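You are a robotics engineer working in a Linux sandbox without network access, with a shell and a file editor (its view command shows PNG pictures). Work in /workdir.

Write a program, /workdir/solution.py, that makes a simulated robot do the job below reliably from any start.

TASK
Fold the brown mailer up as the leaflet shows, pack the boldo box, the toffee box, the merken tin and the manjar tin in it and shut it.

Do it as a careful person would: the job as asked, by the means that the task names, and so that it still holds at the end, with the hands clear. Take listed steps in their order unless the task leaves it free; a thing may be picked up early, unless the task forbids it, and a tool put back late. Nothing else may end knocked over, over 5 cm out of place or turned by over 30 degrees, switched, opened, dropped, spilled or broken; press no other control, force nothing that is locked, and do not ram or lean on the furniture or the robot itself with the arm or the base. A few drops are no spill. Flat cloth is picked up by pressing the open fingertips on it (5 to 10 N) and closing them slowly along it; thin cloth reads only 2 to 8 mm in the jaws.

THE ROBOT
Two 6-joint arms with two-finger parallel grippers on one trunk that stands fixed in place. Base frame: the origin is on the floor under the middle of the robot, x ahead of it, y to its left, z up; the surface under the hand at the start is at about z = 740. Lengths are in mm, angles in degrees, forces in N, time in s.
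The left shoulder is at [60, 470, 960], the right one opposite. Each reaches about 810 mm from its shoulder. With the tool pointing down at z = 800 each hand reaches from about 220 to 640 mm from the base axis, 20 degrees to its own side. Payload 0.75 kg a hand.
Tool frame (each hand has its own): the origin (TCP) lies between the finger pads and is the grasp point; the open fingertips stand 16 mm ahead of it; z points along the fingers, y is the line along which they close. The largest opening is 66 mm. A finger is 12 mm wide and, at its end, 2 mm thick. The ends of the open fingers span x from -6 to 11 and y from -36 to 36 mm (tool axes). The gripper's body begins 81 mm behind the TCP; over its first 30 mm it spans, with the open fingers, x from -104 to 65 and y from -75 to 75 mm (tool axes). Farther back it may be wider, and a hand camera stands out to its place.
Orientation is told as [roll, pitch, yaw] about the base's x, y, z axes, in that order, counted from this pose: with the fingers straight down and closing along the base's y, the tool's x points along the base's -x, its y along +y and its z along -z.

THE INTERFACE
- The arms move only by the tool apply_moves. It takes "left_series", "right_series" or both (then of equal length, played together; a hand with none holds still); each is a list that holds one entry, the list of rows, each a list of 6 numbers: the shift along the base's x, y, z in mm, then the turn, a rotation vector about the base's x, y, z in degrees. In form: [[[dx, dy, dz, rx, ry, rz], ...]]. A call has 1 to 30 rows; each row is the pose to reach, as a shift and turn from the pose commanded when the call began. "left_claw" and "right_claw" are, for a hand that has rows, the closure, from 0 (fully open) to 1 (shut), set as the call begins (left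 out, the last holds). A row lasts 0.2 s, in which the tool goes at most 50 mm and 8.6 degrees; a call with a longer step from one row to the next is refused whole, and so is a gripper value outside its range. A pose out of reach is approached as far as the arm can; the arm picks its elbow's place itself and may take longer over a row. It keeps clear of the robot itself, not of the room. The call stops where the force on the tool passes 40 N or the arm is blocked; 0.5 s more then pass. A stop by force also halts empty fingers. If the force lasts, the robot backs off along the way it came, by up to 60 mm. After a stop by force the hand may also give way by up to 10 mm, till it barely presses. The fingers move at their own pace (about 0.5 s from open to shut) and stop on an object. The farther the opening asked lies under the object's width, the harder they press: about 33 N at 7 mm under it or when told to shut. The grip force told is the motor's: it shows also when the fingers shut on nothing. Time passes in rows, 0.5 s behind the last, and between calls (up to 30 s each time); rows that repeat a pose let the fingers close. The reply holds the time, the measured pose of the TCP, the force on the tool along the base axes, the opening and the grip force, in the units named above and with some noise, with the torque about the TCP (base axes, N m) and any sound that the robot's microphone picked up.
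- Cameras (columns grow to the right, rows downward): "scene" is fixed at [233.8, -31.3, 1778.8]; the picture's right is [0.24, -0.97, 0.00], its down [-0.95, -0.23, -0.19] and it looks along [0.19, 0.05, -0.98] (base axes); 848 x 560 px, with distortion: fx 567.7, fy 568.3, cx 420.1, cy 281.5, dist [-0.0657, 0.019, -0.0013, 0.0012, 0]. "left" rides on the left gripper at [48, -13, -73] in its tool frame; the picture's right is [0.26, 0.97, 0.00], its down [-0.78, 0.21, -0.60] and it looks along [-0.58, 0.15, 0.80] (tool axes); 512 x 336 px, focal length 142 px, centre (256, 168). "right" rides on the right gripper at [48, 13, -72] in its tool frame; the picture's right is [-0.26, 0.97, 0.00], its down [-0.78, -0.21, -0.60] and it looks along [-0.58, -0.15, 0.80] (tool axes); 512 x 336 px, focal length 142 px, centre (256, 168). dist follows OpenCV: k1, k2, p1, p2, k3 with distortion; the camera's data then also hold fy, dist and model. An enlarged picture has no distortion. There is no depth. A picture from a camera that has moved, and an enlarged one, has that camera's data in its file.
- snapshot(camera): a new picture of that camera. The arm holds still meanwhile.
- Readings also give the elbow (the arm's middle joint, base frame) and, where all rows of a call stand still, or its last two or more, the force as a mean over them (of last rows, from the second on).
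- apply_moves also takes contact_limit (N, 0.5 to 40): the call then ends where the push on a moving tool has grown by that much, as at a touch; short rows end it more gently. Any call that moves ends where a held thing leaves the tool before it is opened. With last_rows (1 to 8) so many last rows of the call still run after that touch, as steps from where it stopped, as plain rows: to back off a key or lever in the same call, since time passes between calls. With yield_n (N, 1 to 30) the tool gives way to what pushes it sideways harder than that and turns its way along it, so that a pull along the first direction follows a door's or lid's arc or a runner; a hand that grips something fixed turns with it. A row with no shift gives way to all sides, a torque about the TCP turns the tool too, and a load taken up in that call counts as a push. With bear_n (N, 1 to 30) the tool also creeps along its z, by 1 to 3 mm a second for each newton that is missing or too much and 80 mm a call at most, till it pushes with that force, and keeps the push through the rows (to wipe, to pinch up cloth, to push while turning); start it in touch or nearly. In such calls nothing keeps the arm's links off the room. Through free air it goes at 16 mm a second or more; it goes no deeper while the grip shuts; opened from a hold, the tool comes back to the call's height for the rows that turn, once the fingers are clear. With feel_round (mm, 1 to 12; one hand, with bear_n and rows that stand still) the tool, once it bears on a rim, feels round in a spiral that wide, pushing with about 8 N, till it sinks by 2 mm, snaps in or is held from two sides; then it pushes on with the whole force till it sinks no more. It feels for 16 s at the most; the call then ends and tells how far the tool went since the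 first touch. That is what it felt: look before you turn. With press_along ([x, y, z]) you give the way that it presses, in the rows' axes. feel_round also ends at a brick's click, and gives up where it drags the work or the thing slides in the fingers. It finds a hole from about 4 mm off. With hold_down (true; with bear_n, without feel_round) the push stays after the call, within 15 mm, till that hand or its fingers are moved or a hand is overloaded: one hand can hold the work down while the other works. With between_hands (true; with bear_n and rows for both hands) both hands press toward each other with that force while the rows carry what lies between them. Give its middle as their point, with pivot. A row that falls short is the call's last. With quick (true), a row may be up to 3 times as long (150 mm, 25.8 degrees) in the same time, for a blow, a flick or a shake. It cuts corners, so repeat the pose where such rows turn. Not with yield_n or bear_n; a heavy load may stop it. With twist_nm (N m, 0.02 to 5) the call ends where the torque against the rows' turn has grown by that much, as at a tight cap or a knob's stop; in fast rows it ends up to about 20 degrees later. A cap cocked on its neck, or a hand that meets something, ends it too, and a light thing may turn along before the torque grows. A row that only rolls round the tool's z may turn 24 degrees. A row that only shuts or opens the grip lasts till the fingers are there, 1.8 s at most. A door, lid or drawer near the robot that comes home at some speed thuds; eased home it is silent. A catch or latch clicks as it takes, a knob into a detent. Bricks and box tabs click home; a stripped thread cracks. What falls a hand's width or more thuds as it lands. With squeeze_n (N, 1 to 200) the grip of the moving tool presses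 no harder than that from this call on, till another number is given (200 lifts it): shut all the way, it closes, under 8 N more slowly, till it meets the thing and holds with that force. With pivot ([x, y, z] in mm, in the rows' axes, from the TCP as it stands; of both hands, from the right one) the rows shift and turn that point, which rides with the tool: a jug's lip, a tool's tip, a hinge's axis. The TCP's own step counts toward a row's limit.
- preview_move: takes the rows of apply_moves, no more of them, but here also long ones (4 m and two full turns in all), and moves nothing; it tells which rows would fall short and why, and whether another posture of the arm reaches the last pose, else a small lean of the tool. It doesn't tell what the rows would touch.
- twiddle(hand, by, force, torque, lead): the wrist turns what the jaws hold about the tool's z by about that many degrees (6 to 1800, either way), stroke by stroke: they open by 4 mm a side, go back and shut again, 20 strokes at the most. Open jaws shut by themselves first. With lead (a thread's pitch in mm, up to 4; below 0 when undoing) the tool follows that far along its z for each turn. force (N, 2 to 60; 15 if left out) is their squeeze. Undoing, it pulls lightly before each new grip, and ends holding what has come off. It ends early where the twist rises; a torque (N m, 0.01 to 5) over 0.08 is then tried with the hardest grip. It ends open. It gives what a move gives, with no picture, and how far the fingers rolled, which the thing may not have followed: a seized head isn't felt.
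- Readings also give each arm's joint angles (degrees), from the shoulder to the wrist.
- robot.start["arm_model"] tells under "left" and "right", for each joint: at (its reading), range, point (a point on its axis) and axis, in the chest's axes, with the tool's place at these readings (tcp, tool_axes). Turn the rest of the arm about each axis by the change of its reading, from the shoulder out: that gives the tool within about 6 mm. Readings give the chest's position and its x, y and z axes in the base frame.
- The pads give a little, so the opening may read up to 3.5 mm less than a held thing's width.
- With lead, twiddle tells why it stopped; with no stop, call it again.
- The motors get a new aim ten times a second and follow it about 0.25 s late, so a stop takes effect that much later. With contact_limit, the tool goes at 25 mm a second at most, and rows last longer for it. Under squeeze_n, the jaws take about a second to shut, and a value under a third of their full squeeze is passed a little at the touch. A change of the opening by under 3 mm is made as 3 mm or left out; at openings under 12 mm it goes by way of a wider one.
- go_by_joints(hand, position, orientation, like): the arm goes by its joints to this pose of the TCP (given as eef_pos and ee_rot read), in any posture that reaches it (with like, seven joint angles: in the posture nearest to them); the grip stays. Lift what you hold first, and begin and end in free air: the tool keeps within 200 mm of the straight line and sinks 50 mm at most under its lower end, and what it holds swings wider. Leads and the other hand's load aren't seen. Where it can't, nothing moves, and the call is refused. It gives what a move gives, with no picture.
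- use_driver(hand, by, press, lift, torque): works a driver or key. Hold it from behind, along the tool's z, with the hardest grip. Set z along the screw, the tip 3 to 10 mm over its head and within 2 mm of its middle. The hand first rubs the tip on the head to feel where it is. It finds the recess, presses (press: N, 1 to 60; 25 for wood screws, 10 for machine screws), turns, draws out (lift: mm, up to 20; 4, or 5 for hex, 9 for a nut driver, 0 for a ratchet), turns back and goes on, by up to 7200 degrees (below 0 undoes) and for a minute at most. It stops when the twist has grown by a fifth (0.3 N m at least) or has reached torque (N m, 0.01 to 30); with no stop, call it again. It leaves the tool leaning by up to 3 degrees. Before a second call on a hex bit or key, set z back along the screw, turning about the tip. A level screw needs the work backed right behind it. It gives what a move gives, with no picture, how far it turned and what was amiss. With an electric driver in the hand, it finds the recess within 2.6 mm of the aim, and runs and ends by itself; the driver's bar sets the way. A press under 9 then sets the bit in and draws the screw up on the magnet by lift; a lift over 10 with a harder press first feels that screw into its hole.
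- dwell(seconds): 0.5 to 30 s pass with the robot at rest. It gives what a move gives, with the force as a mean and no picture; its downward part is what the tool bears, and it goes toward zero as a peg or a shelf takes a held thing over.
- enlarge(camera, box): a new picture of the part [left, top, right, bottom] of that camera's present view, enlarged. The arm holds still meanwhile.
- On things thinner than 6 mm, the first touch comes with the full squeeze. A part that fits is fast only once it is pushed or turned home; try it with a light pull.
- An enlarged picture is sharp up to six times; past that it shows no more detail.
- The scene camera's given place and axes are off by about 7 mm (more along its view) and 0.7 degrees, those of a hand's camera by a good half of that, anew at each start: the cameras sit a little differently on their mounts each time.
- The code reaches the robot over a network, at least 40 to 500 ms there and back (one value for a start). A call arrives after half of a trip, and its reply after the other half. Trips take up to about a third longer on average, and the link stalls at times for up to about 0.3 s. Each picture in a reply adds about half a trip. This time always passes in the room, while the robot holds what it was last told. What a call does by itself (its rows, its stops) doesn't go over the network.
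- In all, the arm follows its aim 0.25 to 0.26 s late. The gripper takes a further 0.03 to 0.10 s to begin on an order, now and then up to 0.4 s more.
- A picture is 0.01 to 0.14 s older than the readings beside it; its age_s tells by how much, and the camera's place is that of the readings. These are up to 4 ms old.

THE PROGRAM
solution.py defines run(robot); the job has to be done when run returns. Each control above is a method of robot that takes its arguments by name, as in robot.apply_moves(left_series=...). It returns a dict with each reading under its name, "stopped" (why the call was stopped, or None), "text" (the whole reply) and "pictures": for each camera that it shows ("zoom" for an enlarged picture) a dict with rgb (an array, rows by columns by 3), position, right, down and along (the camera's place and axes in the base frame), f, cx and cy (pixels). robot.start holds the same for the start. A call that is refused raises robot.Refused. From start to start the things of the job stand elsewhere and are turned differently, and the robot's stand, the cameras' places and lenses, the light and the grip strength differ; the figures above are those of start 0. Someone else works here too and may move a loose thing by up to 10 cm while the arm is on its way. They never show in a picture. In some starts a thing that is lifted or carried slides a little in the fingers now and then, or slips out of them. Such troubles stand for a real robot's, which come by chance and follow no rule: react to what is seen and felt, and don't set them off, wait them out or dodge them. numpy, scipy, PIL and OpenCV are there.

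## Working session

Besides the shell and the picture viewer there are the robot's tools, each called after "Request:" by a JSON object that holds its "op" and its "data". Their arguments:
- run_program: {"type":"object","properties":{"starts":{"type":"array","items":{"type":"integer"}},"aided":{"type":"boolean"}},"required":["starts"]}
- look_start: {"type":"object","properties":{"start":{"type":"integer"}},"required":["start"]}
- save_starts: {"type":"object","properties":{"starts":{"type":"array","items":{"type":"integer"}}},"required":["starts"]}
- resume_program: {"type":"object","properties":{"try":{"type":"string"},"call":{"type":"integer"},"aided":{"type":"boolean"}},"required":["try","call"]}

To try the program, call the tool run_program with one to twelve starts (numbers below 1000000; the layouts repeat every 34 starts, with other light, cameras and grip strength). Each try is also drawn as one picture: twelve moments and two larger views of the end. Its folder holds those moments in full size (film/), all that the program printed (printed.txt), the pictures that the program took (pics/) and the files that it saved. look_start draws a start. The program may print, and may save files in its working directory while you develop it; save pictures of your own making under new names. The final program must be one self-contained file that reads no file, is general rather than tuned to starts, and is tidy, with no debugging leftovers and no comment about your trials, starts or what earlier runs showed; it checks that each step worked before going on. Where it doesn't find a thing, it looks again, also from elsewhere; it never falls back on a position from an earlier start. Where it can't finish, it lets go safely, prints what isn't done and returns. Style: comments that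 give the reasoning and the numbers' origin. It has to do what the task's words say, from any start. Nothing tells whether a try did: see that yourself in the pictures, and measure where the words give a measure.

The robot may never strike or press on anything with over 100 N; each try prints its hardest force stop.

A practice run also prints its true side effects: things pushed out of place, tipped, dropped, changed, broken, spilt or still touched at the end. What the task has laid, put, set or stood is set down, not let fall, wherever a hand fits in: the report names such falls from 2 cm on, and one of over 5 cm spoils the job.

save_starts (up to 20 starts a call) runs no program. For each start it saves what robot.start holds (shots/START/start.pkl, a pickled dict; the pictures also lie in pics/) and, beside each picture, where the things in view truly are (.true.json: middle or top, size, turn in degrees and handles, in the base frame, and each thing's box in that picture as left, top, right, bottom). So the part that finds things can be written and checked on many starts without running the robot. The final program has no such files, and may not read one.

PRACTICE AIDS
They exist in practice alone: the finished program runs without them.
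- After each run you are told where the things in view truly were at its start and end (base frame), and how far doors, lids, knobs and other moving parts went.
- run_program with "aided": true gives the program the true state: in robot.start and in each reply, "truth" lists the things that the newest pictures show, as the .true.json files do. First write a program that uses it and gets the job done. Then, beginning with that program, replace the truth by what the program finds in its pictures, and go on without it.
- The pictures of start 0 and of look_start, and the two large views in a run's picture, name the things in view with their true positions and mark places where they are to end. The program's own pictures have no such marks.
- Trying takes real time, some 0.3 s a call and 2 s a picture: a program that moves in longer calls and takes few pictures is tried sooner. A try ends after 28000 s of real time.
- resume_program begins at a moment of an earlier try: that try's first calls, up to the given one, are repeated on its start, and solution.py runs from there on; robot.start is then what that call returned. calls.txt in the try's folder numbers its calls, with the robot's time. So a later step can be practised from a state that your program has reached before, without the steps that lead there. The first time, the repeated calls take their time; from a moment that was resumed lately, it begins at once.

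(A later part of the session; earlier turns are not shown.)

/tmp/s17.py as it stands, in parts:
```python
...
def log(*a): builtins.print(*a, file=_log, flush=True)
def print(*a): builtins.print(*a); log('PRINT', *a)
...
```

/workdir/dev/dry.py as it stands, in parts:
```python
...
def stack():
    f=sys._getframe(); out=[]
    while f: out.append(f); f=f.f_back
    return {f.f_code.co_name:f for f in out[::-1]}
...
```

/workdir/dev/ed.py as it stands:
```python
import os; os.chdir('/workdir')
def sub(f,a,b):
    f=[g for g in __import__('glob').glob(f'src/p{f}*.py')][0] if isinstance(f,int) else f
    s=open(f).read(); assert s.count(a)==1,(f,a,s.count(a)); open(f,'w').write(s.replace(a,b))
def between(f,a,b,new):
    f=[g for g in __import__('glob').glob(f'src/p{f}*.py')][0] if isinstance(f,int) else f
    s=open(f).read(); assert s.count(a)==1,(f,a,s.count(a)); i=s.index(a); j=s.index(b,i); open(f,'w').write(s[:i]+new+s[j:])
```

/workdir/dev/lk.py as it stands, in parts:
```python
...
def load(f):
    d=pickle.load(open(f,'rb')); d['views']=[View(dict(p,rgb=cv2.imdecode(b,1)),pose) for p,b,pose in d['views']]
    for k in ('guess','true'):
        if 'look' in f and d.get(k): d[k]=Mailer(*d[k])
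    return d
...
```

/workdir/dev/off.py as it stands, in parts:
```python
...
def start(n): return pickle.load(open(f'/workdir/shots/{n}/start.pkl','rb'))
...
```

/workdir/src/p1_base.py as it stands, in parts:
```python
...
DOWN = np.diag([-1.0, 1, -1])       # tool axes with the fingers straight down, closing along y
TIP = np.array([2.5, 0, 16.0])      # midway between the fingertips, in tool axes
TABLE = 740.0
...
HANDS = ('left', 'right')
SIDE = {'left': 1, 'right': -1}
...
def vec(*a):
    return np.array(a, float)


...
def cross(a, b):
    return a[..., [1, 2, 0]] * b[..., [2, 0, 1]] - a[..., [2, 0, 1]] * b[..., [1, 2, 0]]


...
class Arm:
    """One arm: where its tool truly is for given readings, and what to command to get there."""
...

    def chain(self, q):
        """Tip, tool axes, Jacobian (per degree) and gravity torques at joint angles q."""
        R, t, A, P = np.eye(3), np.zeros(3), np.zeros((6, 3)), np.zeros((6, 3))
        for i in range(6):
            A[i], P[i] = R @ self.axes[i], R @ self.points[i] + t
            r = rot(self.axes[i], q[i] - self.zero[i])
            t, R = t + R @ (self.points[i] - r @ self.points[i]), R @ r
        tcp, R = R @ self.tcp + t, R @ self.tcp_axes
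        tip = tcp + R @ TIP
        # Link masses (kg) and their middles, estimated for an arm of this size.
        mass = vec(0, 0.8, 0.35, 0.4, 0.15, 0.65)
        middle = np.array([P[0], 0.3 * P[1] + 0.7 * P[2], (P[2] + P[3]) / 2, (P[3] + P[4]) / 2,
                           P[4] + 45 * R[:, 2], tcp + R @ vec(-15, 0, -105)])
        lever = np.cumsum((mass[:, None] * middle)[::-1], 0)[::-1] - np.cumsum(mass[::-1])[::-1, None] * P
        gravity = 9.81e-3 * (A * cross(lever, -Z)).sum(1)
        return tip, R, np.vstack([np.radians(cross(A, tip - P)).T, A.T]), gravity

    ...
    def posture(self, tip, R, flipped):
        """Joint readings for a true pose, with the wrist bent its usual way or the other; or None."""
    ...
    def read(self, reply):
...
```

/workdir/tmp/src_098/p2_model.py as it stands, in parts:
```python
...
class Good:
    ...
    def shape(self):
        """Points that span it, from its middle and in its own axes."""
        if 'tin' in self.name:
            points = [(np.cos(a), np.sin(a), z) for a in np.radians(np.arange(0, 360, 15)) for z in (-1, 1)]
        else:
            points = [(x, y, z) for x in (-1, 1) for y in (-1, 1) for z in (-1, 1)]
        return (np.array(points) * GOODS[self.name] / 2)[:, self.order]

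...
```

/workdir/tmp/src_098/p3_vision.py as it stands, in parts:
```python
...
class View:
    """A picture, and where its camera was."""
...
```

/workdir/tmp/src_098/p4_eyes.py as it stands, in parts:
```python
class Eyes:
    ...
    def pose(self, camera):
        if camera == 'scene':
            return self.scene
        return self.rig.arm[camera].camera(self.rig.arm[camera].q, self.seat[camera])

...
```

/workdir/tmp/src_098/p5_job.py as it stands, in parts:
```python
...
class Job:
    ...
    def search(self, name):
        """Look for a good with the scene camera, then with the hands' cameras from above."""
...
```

```bash
cd /workdir; cat dev/harness.py | head -150; ls runs/096_start50; head -c 3500 runs/096_start50/log.txt
```

```text
# ---------------------------------------------------------------- practice harness
import pickle, base64, traceback, builtins, sys, time as _t
np.set_printoptions(precision=1, suppress=True, linewidth=220)
_log = open('log.txt', 'w'); _T0 = _t.time()
def log(*a): builtins.print(*a, file=_log, flush=True)
def print(*a): builtins.print(*a); log('PRINT', *a)
TRUTH = {}; CALLS = [0]; MARKS = {}; LAST = {}; FRAME = [0, 0, 0]; JOB = []
CENTRE = {'back': (86.2, 0), 'front': (-85.7, 0), 'lid': (170.5, 0), 'tuck': (251.3, 0), 'floor': (0, 0)}
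for _h, _s in SIDE.items(): CENTRE |= {f'{_h} {k}': (u, _s * v) for k, (u, v) in {'back ear': (84.8, 124.9), 'front ear': (-84.8, 124.8), 'outer': (0, 132.9), 'top': (0, 165.9), 'inner': (0, 198.1), 'wing': (171.3, 113.5)}.items()}
def short(k):
    for a, b in {'left': 'L', 'right': 'R', 'front': 'f', 'back': 'b', 'outer': 'out', 'inner': 'in', ' ': ''}.items(): k = k.replace(a, b)
    return k
def panel_name(k): return 'floor' if k == 'brown mailer' else k.replace('brown mailer ', '').replace(' wall top', ' top').replace(' wall', '').replace('lid wing', 'wing').replace(' flap', '')
def note_truth(r):
    for t in r.get('truth') or []: TRUTH[panel_name(t['name'])] = dict(t, call=CALLS[0])
def true_mailer(since):
    """in the true frame, from the parts seen since that call"""
    names = [k for k in PANELS if k != 'floor']; fresh = [k for k in PANELS if k in TRUTH and TRUTH[k]['call'] >= since]
    f = TRUTH['floor']; x0 = np.r_[f['centre'][:2], f['yaw'] + 90, [TRUTH.get(k, {}).get('now', 0) for k in names]]
    mk = lambda x: Mailer((*x[:2], TABLE), x[2], dict(zip(names, x[3:])))
    if 'DRY' in globals() or len(fresh) < 2: return mk(x0)
    def misses(x): m = mk(x); return np.concatenate([(m.on(k, *CENTRE[k]) - TRUTH[k]['centre']) * (1, 1, 0.3) for k in fresh]) / 0.4
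    return mk(refine(misses, x0, x0, np.r_[20, 20, 10, [0.1 if k in fresh else 20 for k in names]], (50, 10, 4, 3))[0])
def to_mine(p): return np.r_[(rot(Z, FRAME[2]) @ vec(*p[:2], 0))[:2] + FRAME[:2], p[2]]
def mine(m): return Mailer(to_mine(m.origin), m.yaw + FRAME[2], m.folds)
def tell(m): return f"{m.origin[:2]} {m.yaw:.1f} " + ' '.join(f'{short(k)}={v:.0f}' for k, v in m.folds.items() if abs(v) > 1.5)
class Logged:
    def __init__(s, robot): s._r = robot; s.start = robot.start; s.Refused = robot.Refused; note_truth(robot.start)
    def __getattr__(s, k):
        f = getattr(s._r, k)
        def g(*a, **kw):
            r = f(*a, **kw); CALLS[0] += 1; note_truth(r); LAST['r'] = r
            extra = [l for l in r['text'].split('\n') if l and not l.startswith(('t:', 'stops so far', 'left_', 'right_', 'chest', 'left joints', 'right joints', 'truth', 'picture'))]
            if extra and k not in ('snapshot', 'enlarge'): log(f'   ![{CALLS[0]}]', ' / '.join(extra)[:200])
            return r
        return g
def _flat(o):
    if isinstance(o, Logged): return ('@robot',)
    if globals().get(type(o).__name__) is type(o): return ('@obj', id(o), type(o).__name__, _flat(o.__dict__))
    if type(o) is dict: return {k: ('@zeros', v.shape) if k == 'rgb' else _flat(v) for k, v in o.items()}
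    if type(o) in (list, tuple): return type(o)(_flat(v) for v in o)
    return o
def _build(o, robot, seen):
    if type(o) is tuple and o and isinstance(o[0], str):
        if o[0] == '@robot': return robot
        if o[0] == '@zeros': return np.zeros(o[1], np.uint8)
        if o[0] == '@obj':
            if o[1] not in seen:
                c = globals()[o[2]]; seen[o[1]] = x = c.__new__(c); x.__dict__.update(_build(o[3], robot, seen))
            return seen[o[1]]
    if type(o) is dict: return {k: _build(v, robot, seen) for k, v in o.items()}
    if type(o) in (list, tuple): return type(o)(_build(v, robot, seen) for v in o)
    return o
def mark(name):
    MARKS[name] = (CALLS[0], pickle.dumps((_flat(JOB[0]), TRUTH, FRAME)))
    pickle.dump(MARKS, open('marks.pkl', 'wb')); log(f"=== {name}: call {CALLS[0]}, t {LAST.get('r', {}).get('t', 0):.0f}, real {_t.time() - _T0:.0f}")
def caller():
    f = sys._getframe(2); out = []
    while f and len(out) < 2:
        if f.f_code.co_name not in ('go', 'move', 'approach', '_move', 'settle', '<lambda>', 'insist', 'carry'): out.append(f.f_code.co_name + ('' if out else f':{f.f_lineno}'))
        f = f.f_back
    return out[0]
_move = Rig.move
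def move(rig, ways, *a, **k):
    try: return _move(rig, ways, *a, **k)
    finally:
        m = JOB[0].mailer; who = caller(); snap = ''
        if any(who.startswith(w) for w in SNAP) and not k.get('free') and 'DRY' not in globals():
            rig.robot.snapshot(camera='scene')
            if 'floor' in TRUTH: snap = f"| tilt {TRUTH['floor']['tilt']} " + tell(mine(true_mailer(CALLS[0])))
        if m: log(f'[{CALLS[0]}]', who, *[f"{h[0]} {m.own(rig.arm[h].tip)} e {rig.arm[h].tip - rig.arm[h].aim[0]} F {np.round(rig.arm[h].force).astype(int)} w{rig.arm[h].width:.0f}" for h in ways], snap)
Rig.move = move
_View = View.__init__
def _view_init(v, picture, pose=None): _View(v, picture, pose); v.picture = picture
View.__init__ = _view_init
def record(kind, views, **data):
    if 'DRY' in globals(): return
    pics = [({k: x for k, x in v.picture.items() if k != 'rgb'}, cv2.imencode('.png', np.uint8(v.picture['rgb']))[1], v.pose) for v in views]
    pickle.dump(dict(data, views=pics), open(f'{kind}_{CALLS[0]:04d}.pkl', 'wb'))
flat = lambda m: (m.origin, m.yaw, m.folds)
_read = globals().get('read_mailer')
def read_mailer(views, before, expected):
    t0 = _t.time(); found = None; share = 1; true = mine(true_mailer(CALLS[0] - len(views) + 1)) if 'floor' in TRUTH else None
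    record('look', views, before=flat(before), expected=expected, true=true and flat(true), fresh=[k for k in TRUTH if TRUTH[k]['call'] > CALLS[0] - len(views)], card=JOB[0].eyes.card)
    try: found, share = _read(views, before, expected)
    except Failed as e:
        log('   VISION failed:', e)
        if TRUST: raise
    if true: log(f'[{CALLS[0]}] LOOK true', f"tilt {TRUTH['floor']['tilt']}", tell(true))
    if found: log(f'[{CALLS[0]}] LOOK seen', tell(found), f'(share {share:.2f}, {_t.time() - t0:.1f} s)')
    if true and found:
        off = {k: found.folds[k] - v for k, v in true.folds.items() if abs(found.folds[k] - v) > 3}; d = found.origin - true.origin
        log('      MISS', d[:2], f'{found.yaw - true.yaw:.1f}', ' '.join(f'{short(k)}{v:+.0f}' for k, v in off.items()))
        if not TRUST and (share <= 0.7 or np.linalg.norm(d) > 4 or abs(found.yaw - true.yaw) > 2 or any(abs(v) > (9 if 'top' not in k and 'inner' not in k else 15) for k, v in off.items())): found = None; share = 1; log('      USING TRUTH')
    return found or true, share
_find = find_good
def find_good(view, name, card, floor=0.0):
    found, miss = _find(view, name, card, floor); t = TRUTH.get(name); fresh = t and t['call'] == CALLS[0]
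    true = t and Good(name, to_mine(t['centre']), t['yaw'] + FRAME[2]); far = view.pose[0][2] > 1400
    record('good_' + name[:3], [view], name=name, card=card, floor=floor, true=t and (true.centre, true.yaw, t['tilt'], fresh))
    log(f'[{CALLS[0]}] GOOD', name, 'scene' if far else 'hand', found and (found.centre, round(found.yaw), found.order), f'miss {miss:.1f}', t and f"true {true.centre} {true.yaw:.0f} tilt {t['tilt']} {'' if fresh else 'STALE'}")
    if not TRUST and fresh:
        bad = not found or miss >= 3.5 or np.linalg.norm(found.centre - true.centre) > (25 if far else 4) or not found.round and abs((found.yaw - true.yaw + 90) % 180 - 90) > (25 if far else 6)
        if bad: log('      USING TRUTH'); return true, 0
    return found, miss
_calibrate = Arm.calibrate
def calibrate(arm, sights): LAST['cal'] = _calibrate(arm, sights); return LAST['cal']
Arm.calibrate = calibrate
_fit_arm = Eyes.fit_arm
def fit_arm(eyes, hand, *a):
    try: _fit_arm(eyes, hand, *a)
    finally: log('   calibrated', hand, LAST.get('cal'), 'foot', eyes.rig.arm[hand].fix[17:])
Eyes.fit_arm = fit_arm
def set_frame(job):
    if 'floor' not in TRUTH: return
    t = true_mailer(CALLS[0]); FRAME[2] = job.mailer.yaw - t.yaw; FRAME[:2] = (job.mailer.origin - rot(Z, FRAME[2]) @ t.origin)[:2]
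    log('   frame: mailer off by', (job.mailer.origin - t.origin)[:2], f'{FRAME[2]:.1f}')
def _after(name):
    f = getattr(Job, name)
    def g(job, *a, **k): out = f(job, *a, **k); set_frame(job); return out
    setattr(Job, name, g)
_after('locate_blank'); _after('calibrate')
_steps = Job.steps
def steps(job):
    skipping = RESUME
    for what, step in _steps(job):
        if skipping and what != RESUME[2]: continue
        skipping = False; mark(what)
        if what == STOP: return
        yield what, step
    mark('end')
Job.steps = steps
_Job = Job.__init__
def _job_init(job, robot):
    JOB.append(job)
    if not RESUME: return _Job(job, robot)
    CALLS[0] = RESUME[0]; obj, truth, FRAME[:] = pickle.loads(base64.b64decode(RESUME[1])); TRUTH.update(truth)
    job.__dict__.update(_build(obj, robot, {}).__dict__)
Job.__init__ = _job_init
_run = run
def run(robot):
    try: _run(Logged(robot))
    except Exception: log(traceback.format_exc()[-1500:]); builtins.print('EXC', traceback.format_exc()[-300:])
calls.txt
film
film.png
good_bol_0003.pkl
good_bol_0062.pkl
good_bol_0687.pkl
good_man_0003.pkl
good_man_0074.pkl
good_man_0710.pkl
good_mer_0003.pkl
good_mer_0085.pkl
good_mer_0732.pkl
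good_tof_0003.pkl
good_tof_0050.pkl
good_tof_0663.pkl
log.txt
look_0098.pkl
look_0117.pkl
look_0205.pkl
look_0226.pkl
look_0247.pkl
look_0267.pkl
look_0288.pkl
look_0309.pkl
look_0325.pkl
look_0346.pkl
look_0366.pkl
look_0386.pkl
look_0402.pkl
look_0427.pkl
look_0452.pkl
look_0473.pkl
look_0492.pkl
look_0515.pkl
look_0547.pkl
look_0568.pkl
look_0587.pkl
look_0610.pkl
look_0643.pkl
look_0659.pkl
look_0683.pkl
look_0706.pkl
look_0728.pkl
look_0748.pkl
look_0772.pkl
look_0796.pkl
look_0816.pkl
look_0860.pkl
marks.pkl
pics
printed.txt
solution.py
=== making room: call 0, t 0, real 0
   frame: mailer off by [-2.1  4.1] -0.4
[3] GOOD toffee box scene (array([499.9, 244.9, 751. ]), 147, (0, 1, 2)) miss 2.0 true [501.1 246.8 751. ] 147 tilt 0 
[3] GOOD boldo box scene (array([416.9, 469.9, 755. ]), 88, (0, 1, 2)) miss 1.7 true [416.9 473.4 755. ] 89 tilt 0 
[3] GOOD manjar tin scene (array([ 564.9, -216.9,  755. ]), 174, (0, 1, 2)) miss 1.5 true [ 568.6 -218.7  755. ] -86 tilt 0 
[3] GOOD merken tin scene (array([ 395.7, -209.5,  755. ]), 112, (0, 1, 2)) miss 1.8 true [ 398.7 -211.5  755. ] 154 tilt 0 
   calibrated left [0.5 0.4 0.3 0.7 0.3] foot [ 5.2  4.9 -1.9  0.1 -0.1 -0.4]
   calibrated right [0.3 0.5 0.3 1.  0.8] foot [-6.2  6.2 -1.6 -0.  -0.4 -0.2]
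   frame: mailer off by [ 0.2 -1.1] -0.4
[49] pick:1100 l [112.6 207.6  77.4] e [-1.6 -0.1 -0.6] F [ 0 -1  4] w66 
[50] GOOD toffee box hand (array([505.2, 240.3, 751. ]), 147, (0, 1, 2)) miss 1.3 true [503.4 241.6 751. ] 147 tilt 0 
[51] pick:1110 l [121.1 205.8  40. ] e [0.6 0.1 0. ] F [-11   6   3] w66 
[52] pick:1111 l [119.9 206.3   8.9] e [-0.5  0.9  0.9] F [2 1 5] w66 
[53] pick:1113 l [120.  206.2   8.5] e [-0.4  0.7  0.5] F [-6  2  6] w39 
[54] put_aside:1144 l [ 56.6 314.7  45.4] e [-1.6 -1.  -0.6] F [12 -3 -6] w39 
[55] set_down:1130 l [ 57.1 315.5   8.2] e [-0.8 -0.4  0.2] F [ 0 -1 10] w39 
[56] set_down:1132 l [ 55.8 315.9   8.5] e [-1.1  0.7  0.3] F [11 -2 -8] w47 
[57] set_down:1133 l [ 56.  316.6  84.4] e [0.4 0.6 1. ] F [ 1 -1 -8] w47 
[61] pick:1100 l [-38.2 394.7  84.9] e [-3.5 -0.3 -1.1] F [2 1 5] w66 
[62] GOOD boldo box hand (array([418.9, 468.4, 755. ]), 89, (0, 1, 2)) miss 1.0 true [419.1 468.2 755. ] 89 tilt 0 
[63] pick:1110 l [-31.6 395.2  48.8] e [ 0.9 -0.4  0.8] F [1 1 5] w66 
[64] pick:1111 l [-33.3 395.7  15.9] e [-0.5  0.6 -0.1] F [2 0 4] w66 
[65] pick:1113 l [-33.5 395.9  15. ] e [-0.7  0.8 -1. ] F [4 1 5] w40 
[66] put_aside:1144 l [ 88.3 422.6  53.4] e [ 2.3  1.6 -0.6] F [-12   0   2] w40 
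[67] set_down:1130 l [ 85.4 421.5  15.3] e [-0.9  1.4 -0.7] F [-11   0   8] w40 
[68] set_down:1132 l [ 85.2 421.5  14.7] e [-0.1  0.2 -0.6] F [14  0 -6] w48 
[69] set_down:1133 l [ 86.5 423.6  89.8] e [1.8 1.5 0.1] F [ 2  0 -6] w48 
[73] pick:1100 r [ 318.5 -211.8   85.8] e [-1.9 -1.1 -0.2] F [0 0 4] w66 
[74] GOOD manjar tin hand (array([ 571.4, -221.6,  755. ]), 149, (0, 1, 2)) miss 1.4 true [ 570.8 -224.   755. ] -86 tilt 0 
[75] pick:1110 r [ 329.4 -211.6   49.1] e [2.1 0.4 1.1] F [-15  -7   3] w66 
[76] pick:1111 r [ 328.  -213.5   13.7] e [ 0.2 -0.9 -2.3] F [2 1 4] w66 
[77] pick:1113 r [ 328.2 -213.6   12.7] e [ 0.3 -1.1 -3.3] F [13  6  7] w49 
[78] put_aside:1144 r [ 284.7 -377.9   53.1] e [-0.9 -0.3 -0.9] F [14  4 -5] w49 
[79] set_down:1130 r [ 282.5 -379.3   13. ] e [-3.4 -0.9 -3. ] F [ 1 -1  8] w49 
[80] set_down:1132 r [ 280.1 -380.2   10.7] e [-2.6 -0.1 -2.3] F [11  3 -7] w57 
[81] set_down:1133 r [ 280.4 -379.8   85.2] e [ 0.5  0.3 -0.5] F [ 1  0 -8] w57 
[84] pick:1100 r [ 155.3 -257.8   84.8] e [-2.  -1.3 -1.2] F [0 0 4] w66 
[85] GOOD merken tin hand (array([ 401.7, -212. ,  755. ]), 135, (0, 1, 2)) miss 1.3 true [ 400.9 -216.7  755. ] 154 tilt 0 
[86] pick:1110 r [ 161.8 -257.6   47.5] e [-1.8 -0.6 -0.5] F [-1  0  4] w66 
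[87] pick:1111 r [ 164.3 -256.1   17.2] e [1.1 0.  1.2] F [2 0 4] w66 
[88] pick:1113 r [ 164.4 -256.2   16.7] e [ 1.1 -0.   0.7] F [ 0 -1  7] w41 
[89] put_aside:1144 r [ 373.7 -444.6   56.2] e [ 2.9 -1.4  2.2] F [-12  -1   1] w41 
[90] set_down:1130 r [ 371.8 -445.1   17
```

Request:
{"op": "save_starts", "data": {"starts": [200,201,202,203,204,205,206,207,208,209,210,211,212,213,214,215,216,217,218,219]}}

```text
shots/200: start.pkl, pics/000_scene.true.json, pics/000_right.true.json, pics/000_left.true.json
shots/201: start.pkl, pics/000_scene.true.json, pics/000_right.true.json, pics/000_left.true.json
shots/202: start.pkl, pics/000_scene.true.json, pics/000_right.true.json, pics/000_left.true.json
shots/203: start.pkl, pics/000_scene.true.json, pics/000_right.true.json, pics/000_left.true.json
shots/204: start.pkl, pics/000_scene.true.json, pics/000_right.true.json, pics/000_left.true.json
shots/205: start.pkl, pics/000_scene.true.json, pics/000_right.true.json, pics/000_left.true.json
shots/206: start.pkl, pics/000_scene.true.json, pics/000_right.true.json, pics/000_left.true.json
shots/207: start.pkl, pics/000_scene.true.json, pics/000_right.true.json, pics/000_left.true.json
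shots/208: start.pkl, pics/000_scene.true.json, pics/000_right.true.json, pics/000_left.true.json
shots/209: start.pkl, pics/000_scene.true.json, pics/000_right.true.json, pics/000_left.true.json
shots/210: start.pkl, pics/000_scene.true.json, pics/000_right.true.json, pics/000_left.true.json
shots/211: start.pkl, pics/000_scene.true.json, pics/000_right.true.json, pics/000_left.true.json
shots/212: start.pkl, pics/000_scene.true.json, pics/000_right.true.json, pics/000_left.true.json
shots/213: start.pkl, pics/000_scene.true.json, pics/000_right.true.json, pics/000_left.true.json
shots/214: start.pkl, pics/000_scene.true.json, pics/000_right.true.json, pics/000_left.true.json
shots/215: start.pkl, pics/000_scene.true.json, pics/000_right.true.json, pics/000_left.true.json
shots/216: start.pkl, pics/000_scene.true.json, pics/000_right.true.json, pics/000_left.true.json
shots/217: start.pkl, pics/000_scene.true.json, pics/000_right.true.json, pics/000_left.true.json
shots/218: start.pkl, pics/000_scene.true.json, pics/000_right.true.json, pics/000_left.true.json
shots/219: start.pkl, pics/000_scene.true.json, pics/000_right.true.json, pics/000_left.true.json
```

Request:
{"op": "save_starts", "data": {"starts": [220,221,222,223,224,225,226,227,228,229,230,231,232,233,234,235,236,237,238,239]}}

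```text
shots/220: start.pkl, pics/000_scene.true.json, pics/000_right.true.json, pics/000_left.true.json
shots/221: start.pkl, pics/000_scene.true.json, pics/000_right.true.json, pics/000_left.true.json
shots/222: start.pkl, pics/000_scene.true.json, pics/000_right.true.json, pics/000_left.true.json
shots/223: start.pkl, pics/000_scene.true.json, pics/000_right.true.json, pics/000_left.true.json
shots/224: start.pkl, pics/000_scene.true.json, pics/000_right.true.json, pics/000_left.true.json
shots/225: start.pkl, pics/000_scene.true.json, pics/000_right.true.json, pics/000_left.true.json
shots/226: start.pkl, pics/000_scene.true.json, pics/000_right.true.json, pics/000_left.true.json
shots/227: start.pkl, pics/000_scene.true.json, pics/000_right.true.json, pics/000_left.true.json
shots/228: start.pkl, pics/000_scene.true.json, pics/000_right.true.json, pics/000_left.true.json
shots/229: start.pkl, pics/000_scene.true.json, pics/000_right.true.json, pics/000_left.true.json
shots/230: start.pkl, pics/000_scene.true.json, pics/000_right.true.json, pics/000_left.true.json
shots/231: start.pkl, pics/000_scene.true.json, pics/000_right.true.json, pics/000_left.true.json
shots/232: start.pkl, pics/000_scene.true.json, pics/000_right.true.json, pics/000_left.true.json
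shots/233: start.pkl, pics/000_scene.true.json, pics/000_right.true.json, pics/000_left.true.json
shots/234: start.pkl, pics/000_scene.true.json, pics/000_right.true.json, pics/000_left.true.json
shots/235: start.pkl, pics/000_scene.true.json, pics/000_right.true.json, pics/000_left.true.json
shots/236: start.pkl, pics/000_scene.true.json, pics/000_right.true.json, pics/000_left.true.json
shots/237: start.pkl, pics/000_scene.true.json, pics/000_right.true.json, pics/000_left.true.json
shots/238: start.pkl, pics/000_scene.true.json, pics/000_right.true.json, pics/000_left.true.json
shots/239: start.pkl, pics/000_scene.true.json, pics/000_right.true.json, pics/000_left.true.json
```

Request:
{"op": "save_starts", "data": {"starts": [240,241,242,243,244,245,246,247,248,249,250,251,252,253,254,255,256,257,258,112]}}

```text
shots/240: start.pkl, pics/000_scene.true.json, pics/000_right.true.json, pics/000_left.true.json
shots/241: start.pkl, pics/000_scene.true.json, pics/000_right.true.json, pics/000_left.true.json
shots/242: start.pkl, pics/000_scene.true.json, pics/000_right.true.json, pics/000_left.true.json
shots/243: start.pkl, pics/000_scene.true.json, pics/000_right.true.json, pics/000_left.true.json
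shots/244: start.pkl, pics/000_scene.true.json, pics/000_right.true.json, pics/000_left.true.json
shots/245: start.pkl, pics/000_scene.true.json, pics/000_right.true.json, pics/000_left.true.json
shots/246: start.pkl, pics/000_scene.true.json, pics/000_right.true.json, pics/000_left.true.json
shots/247: start.pkl, pics/000_scene.true.json, pics/000_right.true.json, pics/000_left.true.json
shots/248: start.pkl, pics/000_scene.true.json, pics/000_right.true.json, pics/000_left.true.json
shots/249: start.pkl, pics/000_scene.true.json, pics/000_right.true.json, pics/000_left.true.json
shots/250: start.pkl, pics/000_scene.true.json, pics/000_right.true.json, pics/000_left.true.json
shots/251: start.pkl, pics/000_scene.true.json, pics/000_right.true.json, pics/000_left.true.json
shots/252: start.pkl, pics/000_scene.true.json, pics/000_right.true.json, pics/000_left.true.json
shots/253: start.pkl, pics/000_scene.true.json, pics/000_right.true.json, pics/000_left.true.json
shots/254: start.pkl, pics/000_scene.true.json, pics/000_right.true.json, pics/000_left.true.json
shots/255: start.pkl, pics/000_scene.true.json, pics/000_right.true.json, pics/000_left.true.json
shots/256: start.pkl, pics/000_scene.true.json, pics/000_right.true.json, pics/000_left.true.json
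shots/257: start.pkl, pics/000_scene.true.json, pics/000_right.true.json, pics/000_left.true.json
shots/258: start.pkl, pics/000_scene.true.json, pics/000_right.true.json, pics/000_left.true.json
shots/112: start.pkl, pics/000_scene.true.json, pics/000_right.true.json, pics/000_left.true.json
```

```bash
cd /workdir; python3 - <<'E'
import glob,json,re
for f in sorted(glob.glob('shots/*/pics/000_scene.json')):
    n=int(re.search(r'shots/(\d+)',f)[1]); j=json.load(open(f))
    if j['position'][2]<1650 or abs(j['position'][1])>380 or j['position'][0]>330: print(n,n%34,j['position'],j['f'],j['along'])
# disturbances: goods seen far from where they were last seen, and the mailer's first look
import numpy as np
for f in sorted(glob.glob('runs/09[3-6]_start*/log.txt')):
    t=open(f).read(); last={}; out=[]
    for m in re.finditer(r'\[(\d+)\] GOOD (\w+) \w+ (scene|hand) .*? true \[\s*([-\d.]+)\s+([-\d.]+)',t):
        c,name,cam,x,y=m.groups(); p=np.array([float(x),float(y)])
        if name in last and last[name][1]=='scene' and np.linalg.norm(p-last[name][0])>20: out.append((c,name,np.round(p-last[name][0])))
        last[name]=(p,cam)
    fr=re.findall(r'frame: mailer off by \[\s*([-\d.]+)\s+([-\d.]+)',t)
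    print(f[5:-8],out,[tuple(round(float(k)) for k in a) for a in fr])
E
```

```text
10 10 [220.8, 638.2, 1435.4] 644.2 [0.2406, -0.7435, -0.624]
112 10 [-126.5, -568.6, 1377.9] 703.9 [0.5573, 0.5918, -0.5824]
205 1 [-30.6, -863.3, 2215.6] 703.9 [0.2802, 0.4679, -0.8382]
230 26 [106.2, -400.2, 2049.6] 703.9 [0.2617, 0.212, -0.9416]
257 19 [-424.7, -935.4, 1980.7] 703.9 [0.4911, 0.5243, -0.6956]
31 31 [217.9, -755.9, 1344.9] 651.4 [0.2125, 0.7764, -0.5934]
093_start10 [] [(3, 9), (0, 0), (0, -1)]
093_start11 [] []
093_start12 [] [(-2, -1), (4, -2), (4, -1)]
093_start13 [('49', 'toffee', array([-2., 60.]))] [(16, -7), (1, -6), (1, -6)]
093_start15 [] [(7, -12), (1, 1), (2, 1)]
093_start16 [] [(11, -1), (0, -2), (-1, -1)]
093_start2 [] [(-4, -9), (-2, -4), (-1, -5)]
093_start3 [] [(1, -6), (1, -6), (1, -6)]
093_start4 [] [(11, -5), (0, 0), (1, -2)]
093_start6 [] [(6, -8), (1, 9), (2, 8)]
093_start7 [] [(11, 10), (-1, -4), (-1, -4)]
093_start9 [] [(11, -1), (0, 3), (-1, 2)]
094_start11 [] [(6, 4), (2, -1), (1, -2)]
094_start17 [] [(1, -11), (-1, -6), (-2, -5)]
094_start18 [] [(13, -7), (0, -1), (1, 0)]
094_start19 [] [(1, 1), (0, 3), (0, 2)]
094_start21 [] [(4, 12), (0, 2), (1, 2)]
094_start24 [] [(8, -2), (0, 5), (0, 5)]
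094_start26 [] [(-12, 6), (-2, -4), (1, -4)]
094_start27 [] [(-8, -11), (3, 0), (2, 1)]
094_start28 [] [(1, 2), (0, 2), (-1, 2)]
094_start29 [] [(0, -6), (0, 5), (1, 5)]
094_start6 [] [(6, -8), (2, 9), (2, 7)]
094_start7 [] [(11, 10), (-1, -3), (-1, -4)]
095_start1 [] [(19, 4), (0, 3), (1, 3)]
095_start12 [] [(-2, -1), (5, -2), (4, -1)]
095_start17 [] [(1, -11), (-1, -5), (-2, -5)]
095_start19 [] [(1, 1), (0, 3), (0, 2)]
095_start2 [] [(-4, -9), (-1, -5), (-1, -4)]
095_start26 [('55', 'merken', array([-27.,  38.]))] [(-12, 6), (-1, -2), (1, -3)]
095_start3 [] [(1, -6), (1, -6), (1, -5)]
095_start30 [] [(3, -17), (2, -3), (2, -3)]
095_start31 [] [(5, -8), (0, 3), (0, 2)]
095_start32 [] [(-9, -10), (2, -1), (1, -1)]
095_start34 [] [(5, 1), (-1, 0), (-1, 0)]
095_start8 [] [(18, 8), (2, 4), (2, 4)]
096_start17 [] [(1, -11), (-2, -5), (-2, -5)]
096_start26 [] [(-12, 6), (-1, -3), (1, -4)]
096_start34 [] [(5, 1), (-2, 0), (-1, -1)]
096_start38 [] [(-9, 9), (1, -1), (0, -2)]
096_start39 [] [(-15, 17), (0, -2), (1, -2)]
096_start43 [] [(-2, 18), (0, 4), (0, 3)]
096_start44 [] [(13, 8), (-1, -1), (0, -1)]
096_start47 [] [(14, 3), (1, -5), (1, -6)]
096_start48 [] [(-3, 2), (4, -1), (3, -1)]
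096_start49 [] [(13, 6), (2, 0), (2, 0)]
096_start50 [] [(-2, 4), (0, -1), (-1, -1)]
096_start8 [] [(18, 8), (2, 4), (2, 4)]
```

```bash
cd /workdir; python3 - <<'E'
from PIL import Image
fs=['shots/205/pics/000_scene.png','shots/230/pics/000_scene.png','shots/257/pics/000_scene.png','shots/31/pics/000_scene.png']
import glob
fs+= [sorted(glob.glob('runs/098_start121/pics/*_scene.png'))[1], sorted(glob.glob('runs/096_start39/pics/*_scene.png'))[1]]
im=Image.new('RGB',(3*565,2*373))
for k,f in enumerate(fs): im.paste(Image.open(f).resize((565,373)),(k%3*565,k//3*373))
im.save('tmp/cams.png')
E
```

```text
(no output)
```

View /workdir/tmp/cams.png

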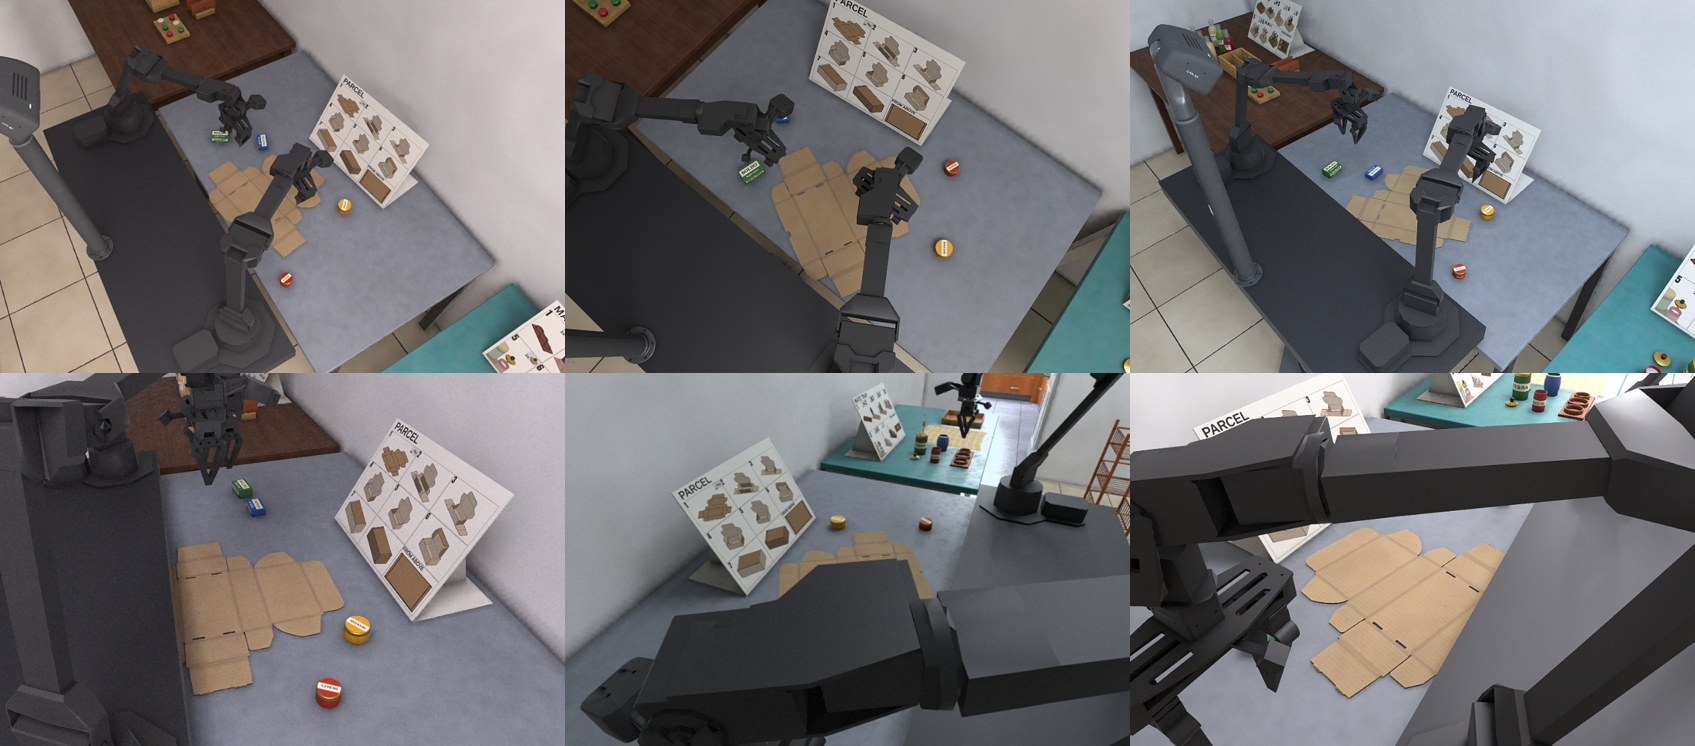

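```bash
cd /workdir/dev && python3 - <<'E'
exec(open('/workdir/dev/ed.py').read())
sub(1,'''    def chain(self, q):
        """Tip, tool axes, Jacobian (per degree) and gravity torques at joint angles q."""
        R, t''','''    def joints(self, q):
        """The joints' axes and points, the TCP and the tool axes at joint angles q."""
        R, t''')
sub(1,'''        tcp, R = R @ self.tcp + t, R @ self.tcp_axes
        tip = tcp + R @ TIP
''','''        return A, P, R @ self.tcp + t, R @ self.tcp_axes

    def hides(self, q, eye, points):
        """The share of the points that the arm, up to 130 mm thick at its joints, hides from the eye."""
        _, P, tcp, _ = self.joints(q)
        ends = np.array([P[1], P[2], P[4], tcp]) - eye
        links = np.linspace(ends[:-1], ends[1:], 8).reshape(-1, 1, 3)
        rays = (points - eye) / np.linalg.norm(points - eye, axis=1, keepdims=True)
        return (np.linalg.norm(cross(links, rays), axis=2) < 65).any(0).mean()

    def chain(self, q):
        """Tip, tool axes, Jacobian (per degree) and gravity torques at joint angles q."""
        A, P, tcp, R = self.joints(q)
        tip = tcp + R @ TIP
''')
E
cat off.py | head -20; cat > hid.py <<'E'
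import glob,json,re,pickle,numpy as np
exec(''.join(open(f).read() for f in sorted(glob.glob('/workdir/src/p*.py'))))
np.set_printoptions(precision=2,suppress=True,linewidth=200)
st=pickle.load(open('/workdir/shots/112/start.pkl','rb')); arms={h:Arm(h,st) for h in HANDS}
cams={}
for f in glob.glob('/workdir/runs/09[0-9]_start*/pics/000_scene.json')+glob.glob('/workdir/shots/*/pics/000_scene.json'):
    if '/097' in f: continue
    cams[int(re.search(r'(?:start|shots/)(\d+)',f)[1])]=np.array(json.load(open(f))['position'])
C=[(250,560,1000),(400,640,900),(300,330,1150),(350,320,910),(300,200,1150),(420,470,1150),(250,330,1000),(450,470,950)]
table=np.array([(x,y,TABLE) for x in range(200,601,50) for y in range(-350,351,50)])
box=np.array([(x,y,TABLE+30) for x in range(330,501,20) for y in range(-130,131,20)])
Q={h:[a.posture(vec(x,SIDE[h]*y,z),DOWN,False) for x,y,z in C] for h,a in arms.items()}
for h in HANDS: print([None if q is None else np.round(arms[h].joints(q)[1][2]) for q in Q[h]])
for n,e in sorted(cams.items()):
    for h,a in arms.items():
        r=np.array([np.nan if q is None else a.hides(q,e,table) for q in Q[h]]); b=a.hides(a.parked,e,box)
        if r[0]>0.12 or b>0.05: print(n,h,e,r,'parked hides box',round(b,2))
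E
timeout 200 python3 hid.py
```

```text
import pickle, glob, numpy as np
exec(''.join(open(f).read() for f in sorted(glob.glob('/workdir/src/p*.py'))))
np.set_printoptions(precision=1, suppress=True, linewidth=200)
def start(n): return pickle.load(open(f'/workdir/shots/{n}/start.pkl','rb'))
def track(arm, poses, q=None, n=12):
    """joints along straight legs; returns list of q or None"""
    q = arm.q if q is None else q; out=[]
    p0,R0 = arm.true(q)[:2]
    for p1,R1 in poses:
        w = rvec(R1@R0.T)
        for k in range(1,n+1):
            q2 = arm.solve(arm.true, p0+(p1-p0)*k/n, rot(w,k/n)@R0, q)
            if q2 is None: out.append(None); return out
            q=q2
        out.append(q); p0,R0=p1,R1
    return out
def boxpts(x0,x1,y0,y1,d0,d1,n=5):
    g=np.array(np.meshgrid(*[np.linspace(0,1,n)]*3)).reshape(3,-1).T; g=g[((g==0)|(g==1)).any(1)]
    return np.array([x0,y0,-d0])+g*[x1-x0,y1-y0,d0-d1]
def hull(w,hand):
[array([ -17.,  434., 1254.]), array([ 160.,  520., 1245.]), array([  58.,  471., 1266.]), array([ 114.,  442., 1260.]), array([ 117.,  407., 1254.]), array([ 144.,  470., 1254.]), array([  13.,  504., 1260.]), array([ 164.,  470., 1248.])]
[array([ -17., -434., 1254.]), array([ 160., -520., 1245.]), array([  58., -471., 1266.]), array([ 114., -442., 1260.]), array([ 117., -407., 1254.]), array([ 144., -470., 1254.]), array([  13., -504., 1260.]), array([ 164., -470., 1248.])]
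10 left [ 220.8  638.2 1435.4] [0.3  0.23 0.41 0.73 0.08 0.76 0.49 0.8 ] parked hides box 1.0
31 right [ 217.9 -755.9 1344.9] [0.91 0.96 0.06 0.49 0.   0.   0.36 0.48] parked hides box 0.9
39 left [  25.   687.7 1343.9] [0.78 0.83 0.41 0.79 0.53 0.76 0.63 0.77] parked hides box 0.87
112 right [-126.5 -568.6 1377.9] [0.99 0.18 0.47 0.38 0.46 0.27 0.54 0.25] parked hides box 0.21
121 left [ 153.8  640.3 1361.6] [1.   1.   0.17 0.69 0.04 0.59 0.59 0.81] parked hides box 0.91
205 right [ -30.6 -863.3 2215.6] [0.1  0.08 0.4  0.28 0.43 0.31 0.22 0.26] parked hides box 0.28
257 right [-424.7 -935.4 1980.7] [0.46 0.25 0.35 0.35 0.36 0.29 0.35 0.28] parked hides box 0.4
```

```bash
cd /workdir/dev && python3 - <<'E'
exec(open('/workdir/dev/ed.py').read())
between(1,'    def hides(self','    def chain(self','''    def hides(self, q, eye, points):
        """Which of the points the upper arm and the forearm hide from the eye. They are taken as rows
        of balls, with the radii that they show in the pictures."""
        P = self.joints(q)[1]
        balls = np.r_[np.linspace(P[1], P[2], 12), np.linspace(P[2], P[4], 12)] - eye
        radii = np.interp(np.arange(24), (0, 4, 9, 11, 13, 15, 18, 20), (60, 32, 40, 65, 55, 32, 32, 50))
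        rays = (points - eye) / np.linalg.norm(points - eye, axis=-1, keepdims=True)
        return (rays @ balls.T > np.sqrt(np.maximum(0, (balls * balls).sum(1) - radii ** 2))).any(-1)

''')
E
sed -n '/def hides/,/def chain/p' ../src/p1_base.py | tail -5
cat > ov.py <<'E'
exec(open('/workdir/dev/off.py').read()); import json
from PIL import Image
ims=[]
def one(pic,qs,arms):
    v=View(pic); h,w=v.rgb.shape[:2]
    px=np.stack(np.meshgrid(np.arange(w),np.arange(h)),-1)
    pts=v.pose[0]+np.dstack([(px-v.centre)/v.focal,np.ones((h,w))])@v.pose[1].T
    m=np.uint8(sum(a.hides(q,v.pose[0],pts) for a,q in zip(arms,qs))>0)
    im=np.uint8(pic['rgb']).copy(); cv2.drawContours(im,cv2.findContours(m,cv2.RETR_LIST,cv2.CHAIN_APPROX_NONE)[0],-1,(255,0,0),2)
    ims.append(cv2.resize(im,(565,373)))
for n in (112,31,10,257):
    st=start(n); arms=[Arm(h,st) for h in HANDS]; one(st['pictures']['scene'],[a.q for a in arms],arms)
for r in ('098_start121','096_start39'):
    f=sorted(glob.glob(f'/workdir/runs/{r}/pics/*_scene.png'))[1]; pic=json.load(open(f[:-4]+'.json')); pic['rgb']=np.array(Image.open(f).convert('RGB'))
    one(pic,[a.posture(vec(250,SIDE[a.hand]*560,1000),DOWN,False) for a in arms],arms)
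Image.fromarray(np.vstack([np.hstack(ims[:3]),np.hstack(ims[3:])])).save('/workdir/tmp/cams.png')
E
timeout 200 python3 ov.py
```

```text
        radii = np.interp(np.arange(24), (0, 4, 9, 11, 13, 15, 18, 20), (60, 32, 40, 65, 55, 32, 32, 50))
        rays = (points - eye) / np.linalg.norm(points - eye, axis=-1, keepdims=True)
        return (rays @ balls.T > np.sqrt(np.maximum(0, (balls * balls).sum(1) - radii ** 2))).any(-1)

    def chain(self, q):
```

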